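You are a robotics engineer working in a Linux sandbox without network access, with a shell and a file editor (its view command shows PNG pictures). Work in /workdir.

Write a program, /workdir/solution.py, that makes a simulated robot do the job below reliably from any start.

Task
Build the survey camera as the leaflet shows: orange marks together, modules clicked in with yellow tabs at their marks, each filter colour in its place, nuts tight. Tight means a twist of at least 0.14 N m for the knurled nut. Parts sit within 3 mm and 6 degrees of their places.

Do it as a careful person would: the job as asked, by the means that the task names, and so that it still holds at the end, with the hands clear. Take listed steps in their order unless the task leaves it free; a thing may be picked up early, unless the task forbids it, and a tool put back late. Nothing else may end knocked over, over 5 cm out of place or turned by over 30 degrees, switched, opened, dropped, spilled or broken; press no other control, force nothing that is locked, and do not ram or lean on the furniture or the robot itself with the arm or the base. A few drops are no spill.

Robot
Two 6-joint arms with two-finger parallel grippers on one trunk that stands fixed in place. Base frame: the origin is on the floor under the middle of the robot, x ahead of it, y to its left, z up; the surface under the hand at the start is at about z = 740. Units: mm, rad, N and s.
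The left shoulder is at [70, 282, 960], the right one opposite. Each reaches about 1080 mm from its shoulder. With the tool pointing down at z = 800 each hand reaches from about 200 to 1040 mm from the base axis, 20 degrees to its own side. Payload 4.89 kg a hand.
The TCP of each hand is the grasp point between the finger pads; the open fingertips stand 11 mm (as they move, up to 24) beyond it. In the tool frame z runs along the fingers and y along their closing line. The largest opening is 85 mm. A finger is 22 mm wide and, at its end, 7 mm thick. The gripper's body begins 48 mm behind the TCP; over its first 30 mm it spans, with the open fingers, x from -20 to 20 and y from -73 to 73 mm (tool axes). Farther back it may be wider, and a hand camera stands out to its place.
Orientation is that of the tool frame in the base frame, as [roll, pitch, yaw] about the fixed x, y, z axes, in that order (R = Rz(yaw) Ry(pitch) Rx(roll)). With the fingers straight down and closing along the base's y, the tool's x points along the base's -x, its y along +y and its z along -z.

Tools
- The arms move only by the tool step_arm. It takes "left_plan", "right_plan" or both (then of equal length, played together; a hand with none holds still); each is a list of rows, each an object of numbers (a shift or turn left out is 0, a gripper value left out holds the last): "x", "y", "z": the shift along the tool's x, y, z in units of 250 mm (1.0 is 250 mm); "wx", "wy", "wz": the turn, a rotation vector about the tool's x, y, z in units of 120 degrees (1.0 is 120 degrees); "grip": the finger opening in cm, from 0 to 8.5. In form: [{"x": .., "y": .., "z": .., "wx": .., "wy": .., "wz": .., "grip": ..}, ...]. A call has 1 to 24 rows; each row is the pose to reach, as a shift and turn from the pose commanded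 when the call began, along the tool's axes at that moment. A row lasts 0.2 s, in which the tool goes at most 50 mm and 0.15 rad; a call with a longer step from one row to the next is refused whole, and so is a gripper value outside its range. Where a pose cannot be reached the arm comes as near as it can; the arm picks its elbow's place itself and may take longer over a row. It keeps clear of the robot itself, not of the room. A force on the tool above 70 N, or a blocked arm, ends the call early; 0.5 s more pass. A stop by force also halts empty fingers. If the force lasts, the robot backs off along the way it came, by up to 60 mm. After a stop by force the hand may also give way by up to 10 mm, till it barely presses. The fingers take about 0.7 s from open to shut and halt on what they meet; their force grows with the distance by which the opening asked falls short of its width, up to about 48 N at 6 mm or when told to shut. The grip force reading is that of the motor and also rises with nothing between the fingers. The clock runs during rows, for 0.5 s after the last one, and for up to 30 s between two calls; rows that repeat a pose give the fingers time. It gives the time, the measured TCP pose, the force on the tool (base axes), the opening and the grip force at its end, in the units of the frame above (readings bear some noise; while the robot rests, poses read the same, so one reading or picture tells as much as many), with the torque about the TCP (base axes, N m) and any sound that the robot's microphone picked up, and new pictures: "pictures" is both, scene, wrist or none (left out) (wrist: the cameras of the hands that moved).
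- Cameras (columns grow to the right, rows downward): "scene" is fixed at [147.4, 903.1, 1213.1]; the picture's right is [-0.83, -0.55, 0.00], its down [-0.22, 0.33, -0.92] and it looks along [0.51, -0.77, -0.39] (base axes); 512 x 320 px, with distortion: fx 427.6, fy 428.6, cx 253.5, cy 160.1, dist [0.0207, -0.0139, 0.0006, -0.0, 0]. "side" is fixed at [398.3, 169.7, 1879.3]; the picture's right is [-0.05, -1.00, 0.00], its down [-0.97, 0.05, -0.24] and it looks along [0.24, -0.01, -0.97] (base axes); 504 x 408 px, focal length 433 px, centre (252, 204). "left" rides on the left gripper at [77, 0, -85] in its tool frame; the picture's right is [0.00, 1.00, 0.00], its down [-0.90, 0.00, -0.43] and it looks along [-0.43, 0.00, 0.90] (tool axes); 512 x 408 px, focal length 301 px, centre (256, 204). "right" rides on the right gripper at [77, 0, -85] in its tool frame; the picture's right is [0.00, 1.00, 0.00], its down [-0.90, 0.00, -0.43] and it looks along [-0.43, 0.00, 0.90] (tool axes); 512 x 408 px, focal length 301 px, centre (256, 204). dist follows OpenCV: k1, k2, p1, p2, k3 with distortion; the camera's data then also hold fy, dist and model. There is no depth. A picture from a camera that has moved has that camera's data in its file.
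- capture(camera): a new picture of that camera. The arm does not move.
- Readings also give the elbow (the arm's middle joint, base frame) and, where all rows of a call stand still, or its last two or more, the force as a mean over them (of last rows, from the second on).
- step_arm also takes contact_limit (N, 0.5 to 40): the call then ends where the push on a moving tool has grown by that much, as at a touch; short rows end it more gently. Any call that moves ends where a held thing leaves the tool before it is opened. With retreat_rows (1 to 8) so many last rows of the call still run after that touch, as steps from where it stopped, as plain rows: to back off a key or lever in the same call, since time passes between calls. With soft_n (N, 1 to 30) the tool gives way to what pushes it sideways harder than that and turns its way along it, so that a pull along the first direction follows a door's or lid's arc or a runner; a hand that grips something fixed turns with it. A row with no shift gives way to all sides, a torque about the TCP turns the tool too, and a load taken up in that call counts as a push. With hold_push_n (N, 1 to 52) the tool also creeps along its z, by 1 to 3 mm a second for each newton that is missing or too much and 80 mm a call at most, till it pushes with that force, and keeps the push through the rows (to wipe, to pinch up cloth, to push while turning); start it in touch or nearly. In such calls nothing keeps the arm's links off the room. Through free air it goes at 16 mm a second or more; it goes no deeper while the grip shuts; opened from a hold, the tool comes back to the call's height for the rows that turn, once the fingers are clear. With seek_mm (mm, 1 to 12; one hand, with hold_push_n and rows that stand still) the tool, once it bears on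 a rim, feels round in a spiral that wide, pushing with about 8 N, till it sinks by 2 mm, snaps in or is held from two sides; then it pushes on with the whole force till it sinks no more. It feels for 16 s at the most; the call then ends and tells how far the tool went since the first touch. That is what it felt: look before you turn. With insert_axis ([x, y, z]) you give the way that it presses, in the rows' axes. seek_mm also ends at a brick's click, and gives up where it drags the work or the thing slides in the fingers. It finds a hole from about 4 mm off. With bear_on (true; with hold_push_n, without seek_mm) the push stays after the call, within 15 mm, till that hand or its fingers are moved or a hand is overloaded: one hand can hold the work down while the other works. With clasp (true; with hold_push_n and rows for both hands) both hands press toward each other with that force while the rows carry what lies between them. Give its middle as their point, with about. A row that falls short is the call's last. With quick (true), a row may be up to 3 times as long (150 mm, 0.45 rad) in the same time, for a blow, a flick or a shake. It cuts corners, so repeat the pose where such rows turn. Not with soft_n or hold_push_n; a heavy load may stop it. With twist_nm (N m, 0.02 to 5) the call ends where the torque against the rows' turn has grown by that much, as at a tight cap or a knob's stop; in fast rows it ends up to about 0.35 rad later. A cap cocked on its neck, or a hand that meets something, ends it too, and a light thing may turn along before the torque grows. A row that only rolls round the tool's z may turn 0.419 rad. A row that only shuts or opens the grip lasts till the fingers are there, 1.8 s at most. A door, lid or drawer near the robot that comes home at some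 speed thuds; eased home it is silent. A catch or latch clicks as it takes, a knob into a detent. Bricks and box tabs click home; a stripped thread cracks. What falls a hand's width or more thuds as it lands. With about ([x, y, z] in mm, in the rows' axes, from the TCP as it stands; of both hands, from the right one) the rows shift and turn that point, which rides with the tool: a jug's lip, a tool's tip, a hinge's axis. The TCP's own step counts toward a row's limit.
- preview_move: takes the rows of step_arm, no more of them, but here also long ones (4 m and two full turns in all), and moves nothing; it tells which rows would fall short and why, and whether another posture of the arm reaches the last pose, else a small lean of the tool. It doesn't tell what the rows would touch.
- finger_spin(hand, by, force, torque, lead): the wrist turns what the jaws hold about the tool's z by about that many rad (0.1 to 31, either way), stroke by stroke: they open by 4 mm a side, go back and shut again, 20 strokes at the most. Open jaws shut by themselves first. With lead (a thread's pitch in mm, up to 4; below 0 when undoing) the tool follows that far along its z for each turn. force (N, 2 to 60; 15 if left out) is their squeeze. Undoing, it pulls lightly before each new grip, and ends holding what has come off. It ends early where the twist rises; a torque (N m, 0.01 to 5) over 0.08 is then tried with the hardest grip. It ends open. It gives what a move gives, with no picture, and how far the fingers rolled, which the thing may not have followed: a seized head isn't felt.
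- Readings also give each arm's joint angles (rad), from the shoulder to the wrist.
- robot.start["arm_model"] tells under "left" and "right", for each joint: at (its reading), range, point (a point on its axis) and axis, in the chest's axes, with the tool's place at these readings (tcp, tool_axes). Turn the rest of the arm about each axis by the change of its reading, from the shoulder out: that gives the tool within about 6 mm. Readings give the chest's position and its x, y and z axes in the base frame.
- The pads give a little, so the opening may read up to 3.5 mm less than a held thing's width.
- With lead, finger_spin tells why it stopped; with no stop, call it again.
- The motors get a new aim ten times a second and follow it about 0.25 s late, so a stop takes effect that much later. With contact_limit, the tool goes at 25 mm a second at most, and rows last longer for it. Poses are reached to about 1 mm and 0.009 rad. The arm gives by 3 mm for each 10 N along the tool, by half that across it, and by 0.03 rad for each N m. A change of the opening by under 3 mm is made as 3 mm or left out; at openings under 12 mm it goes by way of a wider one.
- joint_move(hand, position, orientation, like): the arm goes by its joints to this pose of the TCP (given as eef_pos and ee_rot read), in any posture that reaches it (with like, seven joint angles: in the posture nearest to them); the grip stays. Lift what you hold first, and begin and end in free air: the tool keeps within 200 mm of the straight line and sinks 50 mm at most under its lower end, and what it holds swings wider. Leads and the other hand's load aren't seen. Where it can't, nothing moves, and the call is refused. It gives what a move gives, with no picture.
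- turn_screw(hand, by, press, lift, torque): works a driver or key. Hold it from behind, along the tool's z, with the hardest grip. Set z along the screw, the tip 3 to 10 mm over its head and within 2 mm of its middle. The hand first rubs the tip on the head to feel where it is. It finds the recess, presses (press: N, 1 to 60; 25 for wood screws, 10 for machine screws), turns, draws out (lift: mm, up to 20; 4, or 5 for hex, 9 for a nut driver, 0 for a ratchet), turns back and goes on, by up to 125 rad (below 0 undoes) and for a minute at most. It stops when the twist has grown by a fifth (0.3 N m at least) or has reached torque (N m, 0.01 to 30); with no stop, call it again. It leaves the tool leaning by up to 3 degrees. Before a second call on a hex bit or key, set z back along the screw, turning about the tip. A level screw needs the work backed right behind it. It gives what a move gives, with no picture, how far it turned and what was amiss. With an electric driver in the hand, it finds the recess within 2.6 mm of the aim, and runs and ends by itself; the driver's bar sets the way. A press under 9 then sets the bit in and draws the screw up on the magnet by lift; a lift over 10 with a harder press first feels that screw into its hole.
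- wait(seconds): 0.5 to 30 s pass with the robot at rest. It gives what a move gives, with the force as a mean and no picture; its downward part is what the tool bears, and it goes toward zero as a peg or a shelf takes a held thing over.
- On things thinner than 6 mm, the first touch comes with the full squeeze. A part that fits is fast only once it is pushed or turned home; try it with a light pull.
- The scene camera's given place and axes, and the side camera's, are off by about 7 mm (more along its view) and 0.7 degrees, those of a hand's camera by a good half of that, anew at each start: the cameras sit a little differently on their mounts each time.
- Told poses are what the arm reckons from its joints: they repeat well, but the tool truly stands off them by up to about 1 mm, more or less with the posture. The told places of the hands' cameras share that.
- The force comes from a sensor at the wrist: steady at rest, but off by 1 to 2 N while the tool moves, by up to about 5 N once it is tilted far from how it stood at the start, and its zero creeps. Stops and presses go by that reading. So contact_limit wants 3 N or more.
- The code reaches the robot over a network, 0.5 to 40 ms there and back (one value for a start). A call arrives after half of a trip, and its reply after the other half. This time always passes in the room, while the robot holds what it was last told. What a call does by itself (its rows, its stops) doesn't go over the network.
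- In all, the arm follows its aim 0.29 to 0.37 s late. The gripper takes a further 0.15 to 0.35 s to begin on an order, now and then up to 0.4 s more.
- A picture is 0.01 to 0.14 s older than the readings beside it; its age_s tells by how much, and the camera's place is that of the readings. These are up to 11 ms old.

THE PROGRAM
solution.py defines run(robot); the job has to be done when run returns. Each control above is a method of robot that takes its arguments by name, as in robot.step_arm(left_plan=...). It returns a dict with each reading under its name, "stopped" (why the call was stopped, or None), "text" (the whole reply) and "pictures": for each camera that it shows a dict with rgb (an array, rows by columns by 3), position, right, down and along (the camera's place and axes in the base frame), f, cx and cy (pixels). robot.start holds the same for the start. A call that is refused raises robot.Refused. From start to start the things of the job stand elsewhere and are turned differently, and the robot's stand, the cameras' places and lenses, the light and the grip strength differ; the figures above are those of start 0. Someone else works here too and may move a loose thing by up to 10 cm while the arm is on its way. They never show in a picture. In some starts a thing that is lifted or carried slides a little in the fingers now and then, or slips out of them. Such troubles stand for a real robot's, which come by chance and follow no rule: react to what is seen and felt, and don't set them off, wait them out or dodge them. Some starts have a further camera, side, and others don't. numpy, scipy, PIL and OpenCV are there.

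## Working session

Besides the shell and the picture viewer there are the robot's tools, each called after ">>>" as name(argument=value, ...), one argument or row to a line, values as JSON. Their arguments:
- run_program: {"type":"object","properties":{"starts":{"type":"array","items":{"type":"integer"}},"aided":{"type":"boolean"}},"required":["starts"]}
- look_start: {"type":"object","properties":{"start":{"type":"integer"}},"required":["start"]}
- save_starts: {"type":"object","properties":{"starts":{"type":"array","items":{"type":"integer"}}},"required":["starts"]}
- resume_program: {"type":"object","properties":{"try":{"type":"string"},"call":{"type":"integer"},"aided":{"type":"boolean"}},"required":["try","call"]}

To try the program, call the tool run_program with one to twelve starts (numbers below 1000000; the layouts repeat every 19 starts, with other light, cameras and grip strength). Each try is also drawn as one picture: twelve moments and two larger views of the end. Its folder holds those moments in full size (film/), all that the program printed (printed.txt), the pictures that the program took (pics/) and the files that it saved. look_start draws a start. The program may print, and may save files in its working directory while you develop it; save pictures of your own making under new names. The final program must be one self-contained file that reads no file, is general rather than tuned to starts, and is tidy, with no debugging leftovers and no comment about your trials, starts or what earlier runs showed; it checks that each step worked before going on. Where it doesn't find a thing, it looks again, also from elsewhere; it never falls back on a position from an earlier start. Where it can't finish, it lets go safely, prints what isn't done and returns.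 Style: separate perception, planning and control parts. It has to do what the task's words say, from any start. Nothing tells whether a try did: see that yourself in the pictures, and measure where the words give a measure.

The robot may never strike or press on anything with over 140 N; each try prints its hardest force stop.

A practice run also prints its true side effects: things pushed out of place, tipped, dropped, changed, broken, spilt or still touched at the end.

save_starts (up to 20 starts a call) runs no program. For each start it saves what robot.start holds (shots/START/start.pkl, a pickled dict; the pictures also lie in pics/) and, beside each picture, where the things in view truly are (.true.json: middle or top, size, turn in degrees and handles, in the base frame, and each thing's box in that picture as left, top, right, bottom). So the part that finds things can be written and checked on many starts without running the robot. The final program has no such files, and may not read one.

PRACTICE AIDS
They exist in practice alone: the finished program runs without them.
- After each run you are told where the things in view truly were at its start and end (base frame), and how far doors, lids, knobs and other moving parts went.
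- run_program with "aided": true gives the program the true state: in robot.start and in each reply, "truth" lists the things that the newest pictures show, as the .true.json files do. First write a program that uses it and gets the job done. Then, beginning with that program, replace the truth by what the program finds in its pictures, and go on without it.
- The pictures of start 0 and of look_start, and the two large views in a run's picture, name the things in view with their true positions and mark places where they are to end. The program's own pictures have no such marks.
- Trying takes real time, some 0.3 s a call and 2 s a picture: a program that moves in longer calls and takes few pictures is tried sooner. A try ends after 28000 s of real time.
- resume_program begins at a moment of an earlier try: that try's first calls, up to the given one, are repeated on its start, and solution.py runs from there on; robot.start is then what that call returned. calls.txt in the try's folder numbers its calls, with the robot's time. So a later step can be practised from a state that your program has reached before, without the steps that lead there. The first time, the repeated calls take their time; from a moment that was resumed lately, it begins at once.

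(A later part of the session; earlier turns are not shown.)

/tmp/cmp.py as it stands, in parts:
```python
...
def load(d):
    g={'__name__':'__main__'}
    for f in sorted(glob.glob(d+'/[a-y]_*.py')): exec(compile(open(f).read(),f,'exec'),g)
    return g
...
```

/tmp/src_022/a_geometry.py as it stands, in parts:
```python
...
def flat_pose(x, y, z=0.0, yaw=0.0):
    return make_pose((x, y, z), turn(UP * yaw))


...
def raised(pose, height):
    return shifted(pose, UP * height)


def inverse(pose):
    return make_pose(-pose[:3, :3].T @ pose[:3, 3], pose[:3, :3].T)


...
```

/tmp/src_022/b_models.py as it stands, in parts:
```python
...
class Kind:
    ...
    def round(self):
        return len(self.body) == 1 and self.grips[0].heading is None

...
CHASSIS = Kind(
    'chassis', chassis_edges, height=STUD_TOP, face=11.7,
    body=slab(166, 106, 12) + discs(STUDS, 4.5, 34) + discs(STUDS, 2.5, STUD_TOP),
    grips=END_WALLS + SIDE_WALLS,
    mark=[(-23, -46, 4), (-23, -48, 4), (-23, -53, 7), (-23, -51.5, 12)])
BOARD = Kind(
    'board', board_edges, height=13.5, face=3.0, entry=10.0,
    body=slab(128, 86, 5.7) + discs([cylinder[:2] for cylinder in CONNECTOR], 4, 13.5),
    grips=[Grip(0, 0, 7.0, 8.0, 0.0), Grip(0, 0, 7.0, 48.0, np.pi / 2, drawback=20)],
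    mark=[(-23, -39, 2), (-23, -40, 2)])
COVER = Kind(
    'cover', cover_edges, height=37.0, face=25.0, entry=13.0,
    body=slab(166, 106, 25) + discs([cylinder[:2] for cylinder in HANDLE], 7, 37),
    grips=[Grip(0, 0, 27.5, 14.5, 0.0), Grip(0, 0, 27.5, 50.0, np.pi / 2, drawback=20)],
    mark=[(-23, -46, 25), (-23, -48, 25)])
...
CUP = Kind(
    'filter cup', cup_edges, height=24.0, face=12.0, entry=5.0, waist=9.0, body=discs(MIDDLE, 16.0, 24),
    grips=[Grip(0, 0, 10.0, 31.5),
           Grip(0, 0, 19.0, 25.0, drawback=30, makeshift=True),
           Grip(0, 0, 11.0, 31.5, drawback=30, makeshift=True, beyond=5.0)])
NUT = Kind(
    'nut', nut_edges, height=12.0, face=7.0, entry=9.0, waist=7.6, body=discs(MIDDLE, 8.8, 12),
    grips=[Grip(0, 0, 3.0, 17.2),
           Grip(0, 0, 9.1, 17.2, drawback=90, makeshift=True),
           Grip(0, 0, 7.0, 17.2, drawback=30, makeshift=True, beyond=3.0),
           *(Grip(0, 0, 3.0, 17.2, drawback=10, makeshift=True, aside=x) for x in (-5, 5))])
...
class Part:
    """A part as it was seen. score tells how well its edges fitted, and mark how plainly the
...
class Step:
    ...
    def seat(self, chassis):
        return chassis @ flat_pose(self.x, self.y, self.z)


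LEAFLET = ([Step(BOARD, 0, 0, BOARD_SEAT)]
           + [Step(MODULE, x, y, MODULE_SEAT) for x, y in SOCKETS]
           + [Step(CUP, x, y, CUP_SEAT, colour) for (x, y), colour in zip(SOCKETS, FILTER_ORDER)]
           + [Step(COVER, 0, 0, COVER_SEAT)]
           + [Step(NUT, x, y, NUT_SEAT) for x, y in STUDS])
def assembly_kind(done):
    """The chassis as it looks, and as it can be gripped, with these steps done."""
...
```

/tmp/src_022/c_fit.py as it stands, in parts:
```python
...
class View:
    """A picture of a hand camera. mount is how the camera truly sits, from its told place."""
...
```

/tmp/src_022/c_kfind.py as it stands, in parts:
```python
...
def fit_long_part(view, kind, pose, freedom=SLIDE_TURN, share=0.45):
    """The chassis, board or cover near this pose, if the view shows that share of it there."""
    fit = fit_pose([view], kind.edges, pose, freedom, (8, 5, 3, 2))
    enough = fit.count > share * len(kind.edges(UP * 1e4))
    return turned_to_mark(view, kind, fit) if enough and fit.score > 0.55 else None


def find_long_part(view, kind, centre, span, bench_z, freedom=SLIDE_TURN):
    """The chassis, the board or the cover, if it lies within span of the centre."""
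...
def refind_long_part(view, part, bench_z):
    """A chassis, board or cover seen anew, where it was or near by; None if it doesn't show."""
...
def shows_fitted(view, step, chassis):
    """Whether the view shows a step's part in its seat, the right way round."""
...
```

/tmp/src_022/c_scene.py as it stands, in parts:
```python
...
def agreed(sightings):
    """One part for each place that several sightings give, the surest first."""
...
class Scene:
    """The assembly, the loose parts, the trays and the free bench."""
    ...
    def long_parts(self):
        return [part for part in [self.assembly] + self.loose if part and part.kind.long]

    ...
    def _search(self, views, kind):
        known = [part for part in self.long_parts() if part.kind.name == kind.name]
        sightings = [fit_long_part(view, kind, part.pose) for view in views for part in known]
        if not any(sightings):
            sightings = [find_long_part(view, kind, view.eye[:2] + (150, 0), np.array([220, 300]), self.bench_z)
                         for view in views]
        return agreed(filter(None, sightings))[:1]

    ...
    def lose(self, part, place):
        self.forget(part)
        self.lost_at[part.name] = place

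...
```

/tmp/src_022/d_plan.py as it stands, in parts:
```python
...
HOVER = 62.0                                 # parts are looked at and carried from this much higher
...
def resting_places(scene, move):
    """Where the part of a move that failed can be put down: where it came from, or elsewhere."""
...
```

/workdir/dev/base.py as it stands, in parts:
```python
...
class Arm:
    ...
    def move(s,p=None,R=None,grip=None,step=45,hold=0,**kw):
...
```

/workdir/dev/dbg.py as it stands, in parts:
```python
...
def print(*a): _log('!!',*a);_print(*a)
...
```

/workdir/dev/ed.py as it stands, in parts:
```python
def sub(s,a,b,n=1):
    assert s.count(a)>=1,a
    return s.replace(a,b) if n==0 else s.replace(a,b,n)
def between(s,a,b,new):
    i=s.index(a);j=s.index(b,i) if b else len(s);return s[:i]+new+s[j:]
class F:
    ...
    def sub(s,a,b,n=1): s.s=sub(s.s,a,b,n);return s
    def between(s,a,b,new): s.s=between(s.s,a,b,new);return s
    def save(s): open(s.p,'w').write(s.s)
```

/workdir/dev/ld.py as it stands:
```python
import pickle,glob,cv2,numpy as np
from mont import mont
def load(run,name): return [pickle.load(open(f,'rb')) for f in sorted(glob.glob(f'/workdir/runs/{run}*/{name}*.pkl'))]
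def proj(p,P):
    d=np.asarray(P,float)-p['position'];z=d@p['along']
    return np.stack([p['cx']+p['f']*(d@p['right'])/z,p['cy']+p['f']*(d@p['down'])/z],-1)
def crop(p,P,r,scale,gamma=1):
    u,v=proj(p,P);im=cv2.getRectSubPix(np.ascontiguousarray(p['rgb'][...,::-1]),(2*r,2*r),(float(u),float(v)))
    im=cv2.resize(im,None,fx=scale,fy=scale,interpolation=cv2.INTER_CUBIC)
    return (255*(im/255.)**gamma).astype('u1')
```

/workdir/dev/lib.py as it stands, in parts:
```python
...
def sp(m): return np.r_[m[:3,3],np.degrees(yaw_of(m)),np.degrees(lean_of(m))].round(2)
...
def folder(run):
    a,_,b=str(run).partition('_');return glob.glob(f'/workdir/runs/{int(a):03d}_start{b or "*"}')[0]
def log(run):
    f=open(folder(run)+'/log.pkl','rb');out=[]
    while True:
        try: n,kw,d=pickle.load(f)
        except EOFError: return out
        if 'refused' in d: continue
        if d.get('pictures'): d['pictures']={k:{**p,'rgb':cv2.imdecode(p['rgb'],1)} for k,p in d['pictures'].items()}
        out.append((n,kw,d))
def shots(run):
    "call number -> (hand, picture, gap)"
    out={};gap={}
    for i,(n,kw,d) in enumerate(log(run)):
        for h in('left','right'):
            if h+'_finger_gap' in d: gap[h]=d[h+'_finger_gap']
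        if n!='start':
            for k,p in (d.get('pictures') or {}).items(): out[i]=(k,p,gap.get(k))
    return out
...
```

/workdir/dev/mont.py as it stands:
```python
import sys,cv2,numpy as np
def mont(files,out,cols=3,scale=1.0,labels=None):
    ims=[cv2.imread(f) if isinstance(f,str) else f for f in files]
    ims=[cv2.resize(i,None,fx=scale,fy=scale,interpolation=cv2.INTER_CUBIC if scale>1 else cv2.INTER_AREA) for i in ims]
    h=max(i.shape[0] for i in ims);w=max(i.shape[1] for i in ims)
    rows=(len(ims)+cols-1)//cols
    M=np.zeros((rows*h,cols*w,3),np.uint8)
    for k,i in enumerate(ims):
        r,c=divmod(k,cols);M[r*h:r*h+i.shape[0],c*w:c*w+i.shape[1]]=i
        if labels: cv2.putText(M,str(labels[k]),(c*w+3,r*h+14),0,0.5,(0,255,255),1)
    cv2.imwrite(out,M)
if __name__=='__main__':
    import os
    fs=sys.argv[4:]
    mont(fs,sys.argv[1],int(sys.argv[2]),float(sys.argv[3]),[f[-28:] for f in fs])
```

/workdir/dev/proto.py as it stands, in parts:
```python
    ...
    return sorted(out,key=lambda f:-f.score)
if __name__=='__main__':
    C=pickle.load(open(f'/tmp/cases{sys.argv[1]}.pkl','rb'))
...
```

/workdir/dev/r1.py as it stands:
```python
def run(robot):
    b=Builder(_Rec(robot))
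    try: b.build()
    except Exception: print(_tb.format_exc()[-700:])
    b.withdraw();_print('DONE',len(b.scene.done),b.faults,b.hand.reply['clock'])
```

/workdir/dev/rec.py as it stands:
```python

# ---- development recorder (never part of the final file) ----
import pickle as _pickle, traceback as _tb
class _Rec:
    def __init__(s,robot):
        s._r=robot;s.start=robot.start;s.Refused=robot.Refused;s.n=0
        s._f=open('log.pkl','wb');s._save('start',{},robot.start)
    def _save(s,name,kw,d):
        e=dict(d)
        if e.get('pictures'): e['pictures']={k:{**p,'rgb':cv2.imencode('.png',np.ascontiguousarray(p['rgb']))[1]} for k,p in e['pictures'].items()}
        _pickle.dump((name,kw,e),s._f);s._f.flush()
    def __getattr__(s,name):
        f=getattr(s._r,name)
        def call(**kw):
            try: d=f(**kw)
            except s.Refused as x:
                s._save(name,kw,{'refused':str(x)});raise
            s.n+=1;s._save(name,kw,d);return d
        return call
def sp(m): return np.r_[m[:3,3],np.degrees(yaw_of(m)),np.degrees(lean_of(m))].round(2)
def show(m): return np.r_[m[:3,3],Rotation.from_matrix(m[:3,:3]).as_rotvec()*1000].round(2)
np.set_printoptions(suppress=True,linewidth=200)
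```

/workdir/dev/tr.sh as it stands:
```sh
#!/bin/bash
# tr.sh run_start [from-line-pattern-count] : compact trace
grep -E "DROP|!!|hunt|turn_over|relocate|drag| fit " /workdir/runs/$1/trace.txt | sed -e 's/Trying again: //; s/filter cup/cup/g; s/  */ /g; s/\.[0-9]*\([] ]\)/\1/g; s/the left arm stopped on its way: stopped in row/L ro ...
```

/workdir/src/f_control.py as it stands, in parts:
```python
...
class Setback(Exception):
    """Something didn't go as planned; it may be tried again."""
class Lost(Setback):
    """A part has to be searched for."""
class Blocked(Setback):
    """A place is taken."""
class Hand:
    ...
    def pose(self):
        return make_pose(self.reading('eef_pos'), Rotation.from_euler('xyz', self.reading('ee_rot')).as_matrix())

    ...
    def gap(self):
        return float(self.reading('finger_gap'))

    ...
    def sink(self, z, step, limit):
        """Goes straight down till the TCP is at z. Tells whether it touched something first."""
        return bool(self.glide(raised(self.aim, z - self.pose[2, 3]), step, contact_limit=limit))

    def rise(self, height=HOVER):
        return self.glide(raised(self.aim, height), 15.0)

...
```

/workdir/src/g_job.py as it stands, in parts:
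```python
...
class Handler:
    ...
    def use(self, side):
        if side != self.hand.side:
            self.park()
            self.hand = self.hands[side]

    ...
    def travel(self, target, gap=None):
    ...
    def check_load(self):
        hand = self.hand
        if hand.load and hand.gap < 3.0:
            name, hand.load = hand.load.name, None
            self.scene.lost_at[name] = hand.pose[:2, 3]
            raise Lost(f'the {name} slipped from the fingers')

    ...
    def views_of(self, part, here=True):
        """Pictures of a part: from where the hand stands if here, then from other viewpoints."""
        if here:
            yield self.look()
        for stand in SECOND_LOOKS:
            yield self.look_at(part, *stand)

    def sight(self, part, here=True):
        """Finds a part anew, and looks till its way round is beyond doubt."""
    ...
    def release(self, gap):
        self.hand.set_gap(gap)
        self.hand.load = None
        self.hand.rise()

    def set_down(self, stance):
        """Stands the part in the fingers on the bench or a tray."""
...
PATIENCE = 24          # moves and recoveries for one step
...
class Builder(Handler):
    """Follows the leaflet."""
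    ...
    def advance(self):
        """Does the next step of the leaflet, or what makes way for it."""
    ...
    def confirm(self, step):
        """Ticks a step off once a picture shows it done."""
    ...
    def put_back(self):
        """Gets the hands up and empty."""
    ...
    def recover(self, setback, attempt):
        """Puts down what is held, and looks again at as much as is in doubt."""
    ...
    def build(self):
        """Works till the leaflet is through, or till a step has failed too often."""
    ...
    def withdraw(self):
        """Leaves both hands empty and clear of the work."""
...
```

View /workdir/v/a.png

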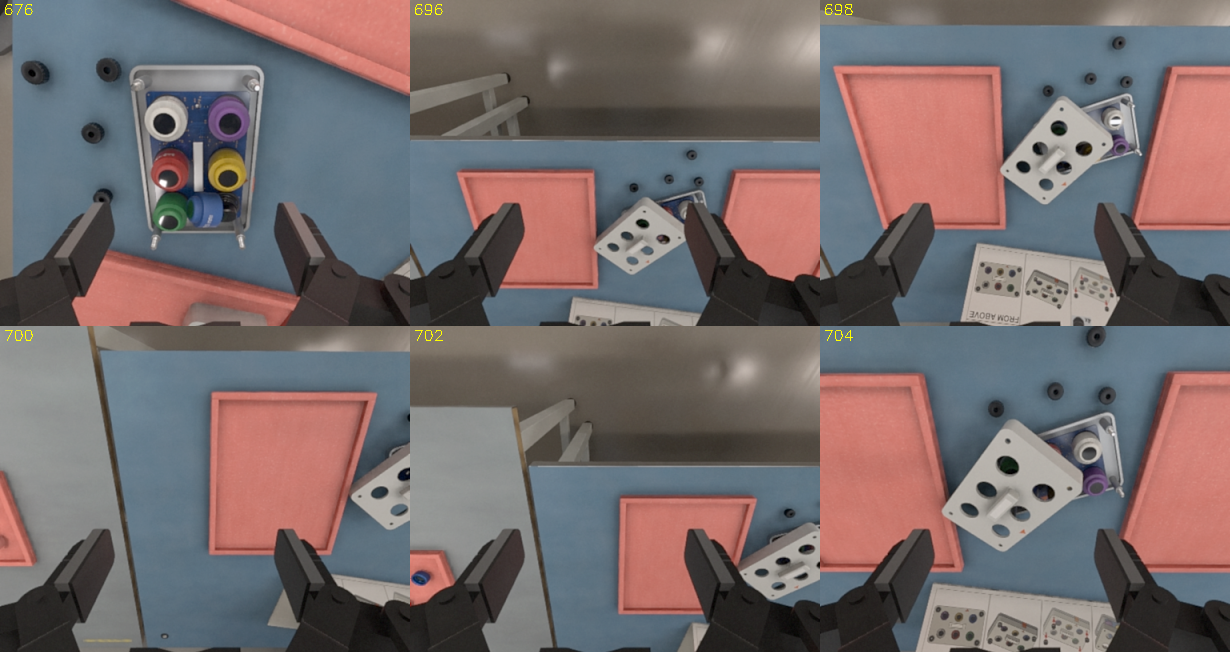

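```bash
cd /workdir/dev; cat > t29.py <<'E'
from lib import *
S=shots('22_84');st=pickle.load(open(folder('22_84')+'/hunt702.pkl','rb'))
ks=[k for k in S if 684<k<=702]
views=[View(S[k][1],S[k][2],st['mounts'][S[k][0]]) for k in ks]
kind=assembly_kind(LEAFLET[:13])
for k,v in zip(ks,views):
    p=find_long_part(v,kind,v.eye[:2]+(150,0),np.array([220,300]),st['bench_z'])
    print(k,p and (sp(p.pose),round(p.score,2),round(p.mark,2)))
E
python3 t29.py; grep -n "def assembly_kind" -A22 ../src/b_models.py; grep -n "^LEAFLET" -B22 -A8 ../src/b_models.py
```

```text
687 None
689 None
691 None
693 (array([767.93, 252.5 , 740.58, 179.87,   0.  ]), 0.62, 0.0)
696 None
698 None
700 None
702 None
454:def assembly_kind(done):
455-    """The chassis as it looks, and as it can be gripped, with these steps done."""
456-    body = CHASSIS.body + [(step.x + x, step.y + y, radius, step.z + top)
457-                           for step in done for x, y, radius, top in step.kind.body]
458-    fitted = [(step.x, step.y, step.kind.radius + 0.5, 0, step.z + step.kind.height)
459-              for step in done if not step.kind.long]
460-    kinds = {step.kind for step in done}
461-    if COVER in kinds:
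462-        return replace(CHASSIS, body=body, face=COVER_SEAT + COVER.face,
463-                       edges=lambda eye: clear_of(lifted(cover_edges, COVER_SEAT)(eye), fitted, eye),
464-                       grips=[replace(grip, tips=grip.tips + COVER_SEAT) for grip in COVER.grips],
465-                       mark=[(x, y, z + COVER_SEAT) for x, y, z in COVER.mark])
466-    if BOARD not in kinds:
467-        return CHASSIS
468-
469-    def frame(eye):
470-        return clear_of(chassis_rim_edges(eye), fitted, eye)
471-
472-    def board(eye):
473-        return clear_of(lifted(board_edges, BOARD_SEAT)(eye), POSTS + fitted, eye)
474-
475-    filled = sum(step.kind is CUP for step in done) == len(SOCKETS)
476-    return replace(CHASSIS, body=body, grips=END_WALLS, edges=lambda eye: np.vstack([frame(eye), board(eye)]),
425-        """Whether the two parts take up the same ground."""
426-        mine, theirs = self.discs(), other.discs()
427-        return bool(np.any(cdist(mine[:, :2], theirs[:, :2]) < mine[:, 2:3] + theirs[:, 2] - 4))
428-
429-
430-@dataclass(frozen=True)
431-class Step:
432-    """One part of the leaflet, with its seat in the frame of the chassis."""
433-    kind: Kind
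434-    x: float
435-    y: float
436-    z: float
437-    colour: str = ''
438-
439-    @property
440-    def name(self):
441-        return f'{self.colour} {self.kind.name} at ({self.x:.0f}, {self.y:.0f})'.strip()
442-
443-    def seat(self, chassis):
444-        return chassis @ flat_pose(self.x, self.y, self.z)
445-
446-
447:LEAFLET = ([Step(BOARD, 0, 0, BOARD_SEAT)]
448-           + [Step(MODULE, x, y, MODULE_SEAT) for x, y in SOCKETS]
449-           + [Step(CUP, x, y, CUP_SEAT, colour) for (x, y), colour in zip(SOCKETS, FILTER_ORDER)]
450-           + [Step(COVER, 0, 0, COVER_SEAT)]
451-           + [Step(NUT, x, y, NUT_SEAT) for x, y in STUDS])
452-
453-
454-def assembly_kind(done):
455-    """The chassis as it looks, and as it can be gripped, with these steps done."""
```

```bash
cd /workdir/dev; nproc; cat > t30.py <<'E'
from lib import *
import multiprocessing as mp
def one(d):
    run=os.path.basename(d).replace('start','').lstrip('0')
    f=open(d+'/log.pkl','rb');views=[];gap={}
    while len(views)<8:
        n,kw,r=pickle.load(f)
        for h in('left','right'):
            if h+'_finger_gap' in r: gap[h]=r[h+'_finger_gap']
        if n=='capture':
            for k,p in r['pictures'].items(): views.append(View({**p,'rgb':cv2.imdecode(p['rgb'],1)},gap[k],np.eye(4)))
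    sc=Scene()
    return run,[round(p.score,2) if p else None for kind in (CHASSIS,BOARD,COVER) for p in [next(iter(sc._search(views,kind)),None)]]
if __name__=='__main__':
    ds=sorted(glob.glob('/workdir/runs/02[012]_*'))
    with mp.Pool(4) as p: R=p.map(one,ds)
    print(len(R),[sorted(r[1][k] or 0 for r in R)[:6] for k in range(3)])
E
OMP_NUM_THREADS=1 timeout 550 python3 t30.py
```

```text
2
32 [[0.59, 0.69, 0.71, 1.04, 1.15, 1.34], [0.64, 0.65, 0.88, 0.91, 1.0, 1.07], [0.34, 0.51, 0.62, 0.8, 0.93, 0.97]]
```

```bash
cd /workdir/dev; cat ed.py; python3 - <<'E'
from ed import F
F('c_scene').between("    def _search(self, views, kind):","    def read_long_parts",'''    def _search(self, views, kind):
        def surest(sightings):
            return [part for part in agreed(filter(None, sightings))[:1] if part.score > 0.25]

        known = [part for part in self.long_parts() if part.kind.name == kind.name]
        return (surest(fit_long_part(view, kind, part.pose) for view in views for part in known)
                or surest(find_long_part(view, kind, view.eye[:2] + (150, 0), np.array([220, 300]), self.bench_z)
                          for view in views))

''').save()
E
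grep -n "def _search" -A16 ../src/c_scene.py
```

```text
def sub(s,a,b,n=1):
    assert s.count(a)>=1,a
    return s.replace(a,b) if n==0 else s.replace(a,b,n)
def between(s,a,b,new):
    i=s.index(a);j=s.index(b,i) if b else len(s);return s[:i]+new+s[j:]
class F:
    def __init__(s,p): s.p='/workdir/src/'+p+'.py';s.s=open(s.p).read()
    def sub(s,a,b,n=1): s.s=sub(s.s,a,b,n);return s
    def between(s,a,b,new): s.s=between(s.s,a,b,new);return s
    def save(s): open(s.p,'w').write(s.s)
70:    def _search(self, views, kind):
71-        def surest(sightings):
72-            return [part for part in agreed(filter(None, sightings))[:1] if part.score > 0.25]
73-
74-        known = [part for part in self.long_parts() if part.kind.name == kind.name]
75-        return (surest(fit_long_part(view, kind, part.pose) for view in views for part in known)
76-                or surest(find_long_part(view, kind, view.eye[:2] + (150, 0), np.array([220, 300]), self.bench_z)
77-                          for view in views))
78-
79-    def read_long_parts(self, views):
80-        """Finds chassis, board and cover in views from high up. A chassis that doesn't show is
81-        taken to be covered."""
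82-        self.assembly = next(iter(self._search(views, assembly_kind(self.done))), self.assembly)
83-        parts = [part for step in self.steps_left if step.kind.long for part in self._search(views, step.kind)]
84-        self.loose = [part for part in parts if not (self.assembly and part.overlaps(self.assembly))]
85-
86-    def read_all(self, views):
```

```bash
cd /workdir/dev; python3 - <<'E'
from ed import F
F('b_models').sub('''        return chassis @ flat_pose(self.x, self.y, self.z)
''','''        return chassis @ flat_pose(self.x, self.y, self.z)

    def part(self, chassis):
        return Part(self.kind, self.seat(chassis), colour=self.colour)
''').save()
F('c_scene').sub('''        parts = [Part(step.kind, step.seat(chassis), colour=step.colour) for step in self.done]
        parts += [Part(CHASSIS, chassis)] + self.loose
''','''        parts = [step.part(chassis) for step in self.done] + [Part(CHASSIS, chassis)] + self.loose
''').sub('''    def ground_z(self, place):''','''    def take_back(self, steps):
        """Notes that the parts of these steps aren't in their seats."""
        self.done = [step for step in self.done if step not in steps]
        self.assembly = replace(self.assembly, kind=assembly_kind(self.done))
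        for part in (step.part(self.assembly.pose) for step in steps):
            self.lose(part, part.place)

    def ground_z(self, place):''').save()
g=F('g_job')
g.between("    def confirm(self, step):","    def put_back",'''    def confirm(self, steps):
        """Ticks steps off once pictures show them done. Those that don't show are to be done anew."""
        scene = self.scene
        done = scene.done + [step for step in steps if step not in scene.done]
        assembly = replace(scene.assembly, kind=assembly_kind(done))
        for view in self.views_of(assembly):
            seen = refind_long_part(view, assembly, scene.bench_z)
            steps = [step for step in steps if not (seen and shows_fitted(view, step, seen.pose))]
            if not steps:
                scene.done, scene.assembly = done, seen
                return
        scene.take_back(steps)
        raise Lost(f'the {steps[0].name} does not show in its place')

    def review(self):
        """Looks at the assembly anew, and at its cups as long as no cover keeps them in their seats."""
        done = self.scene.done
        self.sight(self.scene.assembly, here=False)
        if done and done[-1].kind is CUP:
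            self.confirm([step for step in done if step.kind is CUP])

''')
g.sub("        self.confirm(step)\n","        self.confirm([step])\n")
g.sub('''        if step.kind.long:
            self.travel(viewpoint''','''        if step.kind is COVER:
            self.review()
        if step.kind.long:
            self.travel(viewpoint''')
g.sub('''        elif held:
            self.sight(scene.assembly, here=False)
''','''        elif held:
            self.review()
''')
g.between("    def set_down(self, stance):","    def relocate",'''    def set_down(self, stance, leeway=8.0):
        """Stands the part in the fingers on the bench or a tray, unless it touches over leeway too early."""
        hand, part = self.hand, self.hand.load
        tool = stance.pose @ inverse(part.pose)
        self.travel(raised(tool, HOVER))
        if not hand.sink(tool[2, 3] + 6, 5.0, 6.0):
            hand.sink(tool[2, 3] - 6, 2.0, 4.0)
        self.check_load()
        if hand.load_z > stance.pose[2, 3] + leeway:
            raise Blocked(f'the place for the {part.name} is not free')
        self.release(stance.gap)
        self.scene.loose.append(replace(part, pose=stance.pose))

''')
g.between("    def put_back(self):","    def recover",'''    def put_back(self):
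        """Gets the hands up and empty. A part that touches early in several free places hangs
        askew in the fingers, and is let go where it touches."""
        hand = next((hand for hand in self.hands.values() if hand.load), self.hand)
        self.use(hand.side)
        if hand.pose[2, 3] < self.scene.bench_z + 100:
            hand.rise()
        self.check_load()
        if hand.load:
            for stance, leeway in zip(resting_places(self.scene, self.move), (8.0, 8.0, 8.0, HOVER)):
                with contextlib.suppress(Blocked):
                    self.set_down(stance, leeway)
                    return self.scene.misses.append(stance.pose[:2, 3])
            raise Setback(f'the {hand.load.name} could not be put down')
        return None

''')
g.between("        setback, setbacks, turns = Lost(), 0, 0","    def withdraw",'''        setback, setbacks, turns, most_done = Lost(), 0, 0, 0
        while self.scene.steps_left and turns < PATIENCE:
            try:
                if setback:
                    self.recover(setback, setbacks)
                else:
                    self.advance()
                setback = None
            except Setback as new:
                print(f'Trying again: {new}.')
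                setback, setbacks = new, setbacks + 1
            turns += 1
            if len(self.scene.done) > most_done:
                setbacks, turns, most_done = 0, 0, len(self.scene.done)

''').save()
E
grep -n "itertools" ../src/*.py | head; cat > r2.py <<'E'

def run(robot):
    b=Builder(_Rec(robot));b.scene.done=list(LEAFLET[:13])
    _o=b.fit
    def fit(move):
        if move.step.kind is NUT: raise KeyboardInterrupt
        _o(move)
    b.fit=fit
    try: b.build()
    except KeyboardInterrupt: pass
    except Exception: print(_tb.format_exc()[-700:])
    b.withdraw();_print('DONE',len(b.scene.done),b.faults,b.hand.reply['clock'])
E
./mk.sh dev/dbg.py dev/r2.py 2>&1 || (cd ..; dev/mk.sh dev/dbg.py dev/r2.py); cat mk.sh; sed -n 350,358p ../runs/022_start84/calls.txt | cut -c1-150
```

```text
../src/a_geometry.py:10:import itertools
../src/b_models.py:305:    return discs(itertools.product(xs, ys), radius, top)
../src/d_plan.py:63:    camera = apply(CAMERA_ON_TOOL, list(itertools.product((-30, 0, 30), (-25, 0, 25), (0, -35))))
../src/d_plan.py:193:    for heading, tilt, aside, depth in itertools.product(YAWS, (0, -0.3, 0.3), (0, -6, 6), (4, 0, -3)):
../src/d_plan.py:259:    for (grip, hold), side in itertools.product(holds_for(part, step), (LEFT, RIGHT)):
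#!/bin/bash
# usage: mk.sh extra-files...
cd /workdir; cat src/[a-y]_*.py dev/rec.py "$@" > solution.py; python3 -m py_compile solution.py
350 624.7 s step_arm
351 626.0 s step_arm
352 628.1 s step_arm
353 630.0 s step_arm
354 630.0 s capture
355 634.4 s step_arm
356 638.3 s step_arm
357 638.4 s capture
358 643.9 s step_arm
```

>>> resume_program(
  try="022_start84",
  call=355,
  aided=true,
)

```text
start 84: the program ran to its end; ended at 959 s after 170 calls; force stops 0; side effects: none; picture: runs/023_start84/film.png
truly, at the start (base frame, mm): camera chassis middle [953.0, -49.0, 763.0], turned 97.0 degrees; sensor board middle [913.0, 185.0, 755.0], turned -94.0 degrees; filter cup middle [767.0, -178.0, 752.0], turned -174.0 degrees; filter cup middle [834.0, -518.0, 752.0], turned -65.0 degrees; filter cup middle [854.0, -131.0, 752.0], turned 97.0 degrees; filter cup middle [749.0, -331.0, 760.0], turned 153.0 degrees; filter cup middle [777.0, -95.0, 752.0], turned 15.0 degrees; filter cup middle [666.0, -248.0, 752.0], turned 177.0 degrees; camera cover middle [906.0, -325.0, 766.0], turned -88.0 degrees; sensor module middle [746.0, 283.0, 758.0], turned -19.0 degrees; sensor module middle [788.0, 206.0, 758.0], turned 64.0 degrees; sensor module middle [820.0, 84.0, 758.0], turned 59.0 degrees; sensor module middle [706.0, 380.0, 750.0], turned 25.0 degrees; sensor module middle [647.0, 162.0, 750.0], turned 33.0 degrees; sensor module middle [709.0, 92.0, 758.0], turned -14.0 degrees; knurled nut middle [705.0, -3.0, 746.0], turned -102.0 degrees
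truly, at the end (base frame, mm): camera chassis middle [792.0, -51.0, 763.0], turned 97.0 degrees; sensor board middle [792.0, -51.0, 755.0], turned 97.0 degrees; filter cup middle [823.0, -93.0, 766.0], turned 41.0 degrees; filter cup middle [772.0, -101.0, 766.0], turned 2.0 degrees; filter cup middle [816.0, -49.0, 766.0], turned 90.0 degrees; filter cup middle [768.0, -55.0, 766.0], turned -155.0 degrees; filter cup middle [811.0, -4.0, 766.0], turned 52.0 degrees; filter cup middle [762.0, -9.0, 766.0], turned 139.0 degrees; camera cover middle [792.0, -51.0, 771.0], turned 97.0 degrees; sensor module middle [811.0, -3.0, 760.0], turned 96.0 degrees; sensor module middle [773.0, -100.0, 760.0], turned 96.0 degrees; sensor module middle [822.0, -94.0, 760.0], turned 97.0 degrees; sensor module middle [761.0, -9.0, 760.0], turned 98.0 degrees; sensor module middle [767.0, -55.0, 760.0], turned 96.0 degrees; sensor module middle [816.0, -48.0, 760.0], turned 96.0 degrees; knurled nut middle [705.0, -3.0, 746.0], turned -102.0 degrees
Trying again: the blue filter cup at (-46, -25) does not show in its place.
DONE 14 [] 958.7
```

```bash
cd /workdir/dev; ./tr.sh 023_start84 | cut -c1-150; ./mk.sh dev/dbg.py dev/r1.py; cp -r ../src /tmp/src_024
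```

```text
#41 t702 fit R cover [ 906 -326 748 -88] -> cover at (0, 0) cost 46 tilt 0 w14 slants 0 0 gaps 27 27.5
!! the blue cup at (-46, -25) does not show in its place.
#71-80 hunt blue cup -> [812 -92 764 38 66] s0 stray True
#82 t789 relocate R blue cup [812 -92 764 -27] -> [ 672 -102 744 15 ] cost 240 tilt 60 w31 slants 11 45 gaps 38 44.5
#112-121 hunt blue cup -> [ 673 -102 740 0 0 ] s0 stray False
#123 t880 fit R blue cup [ 673 -102 740 15 ] -> blue cup at (-46, -25) cost 7 tilt 0 w31 slants 0 0 gaps 44 44.5
#144 t910 fit R cover [ 907 -325 748 -88] -> cover at (0, 0) cost 46 tilt 0 w14 slants 0 0 gaps 27 27.5
```

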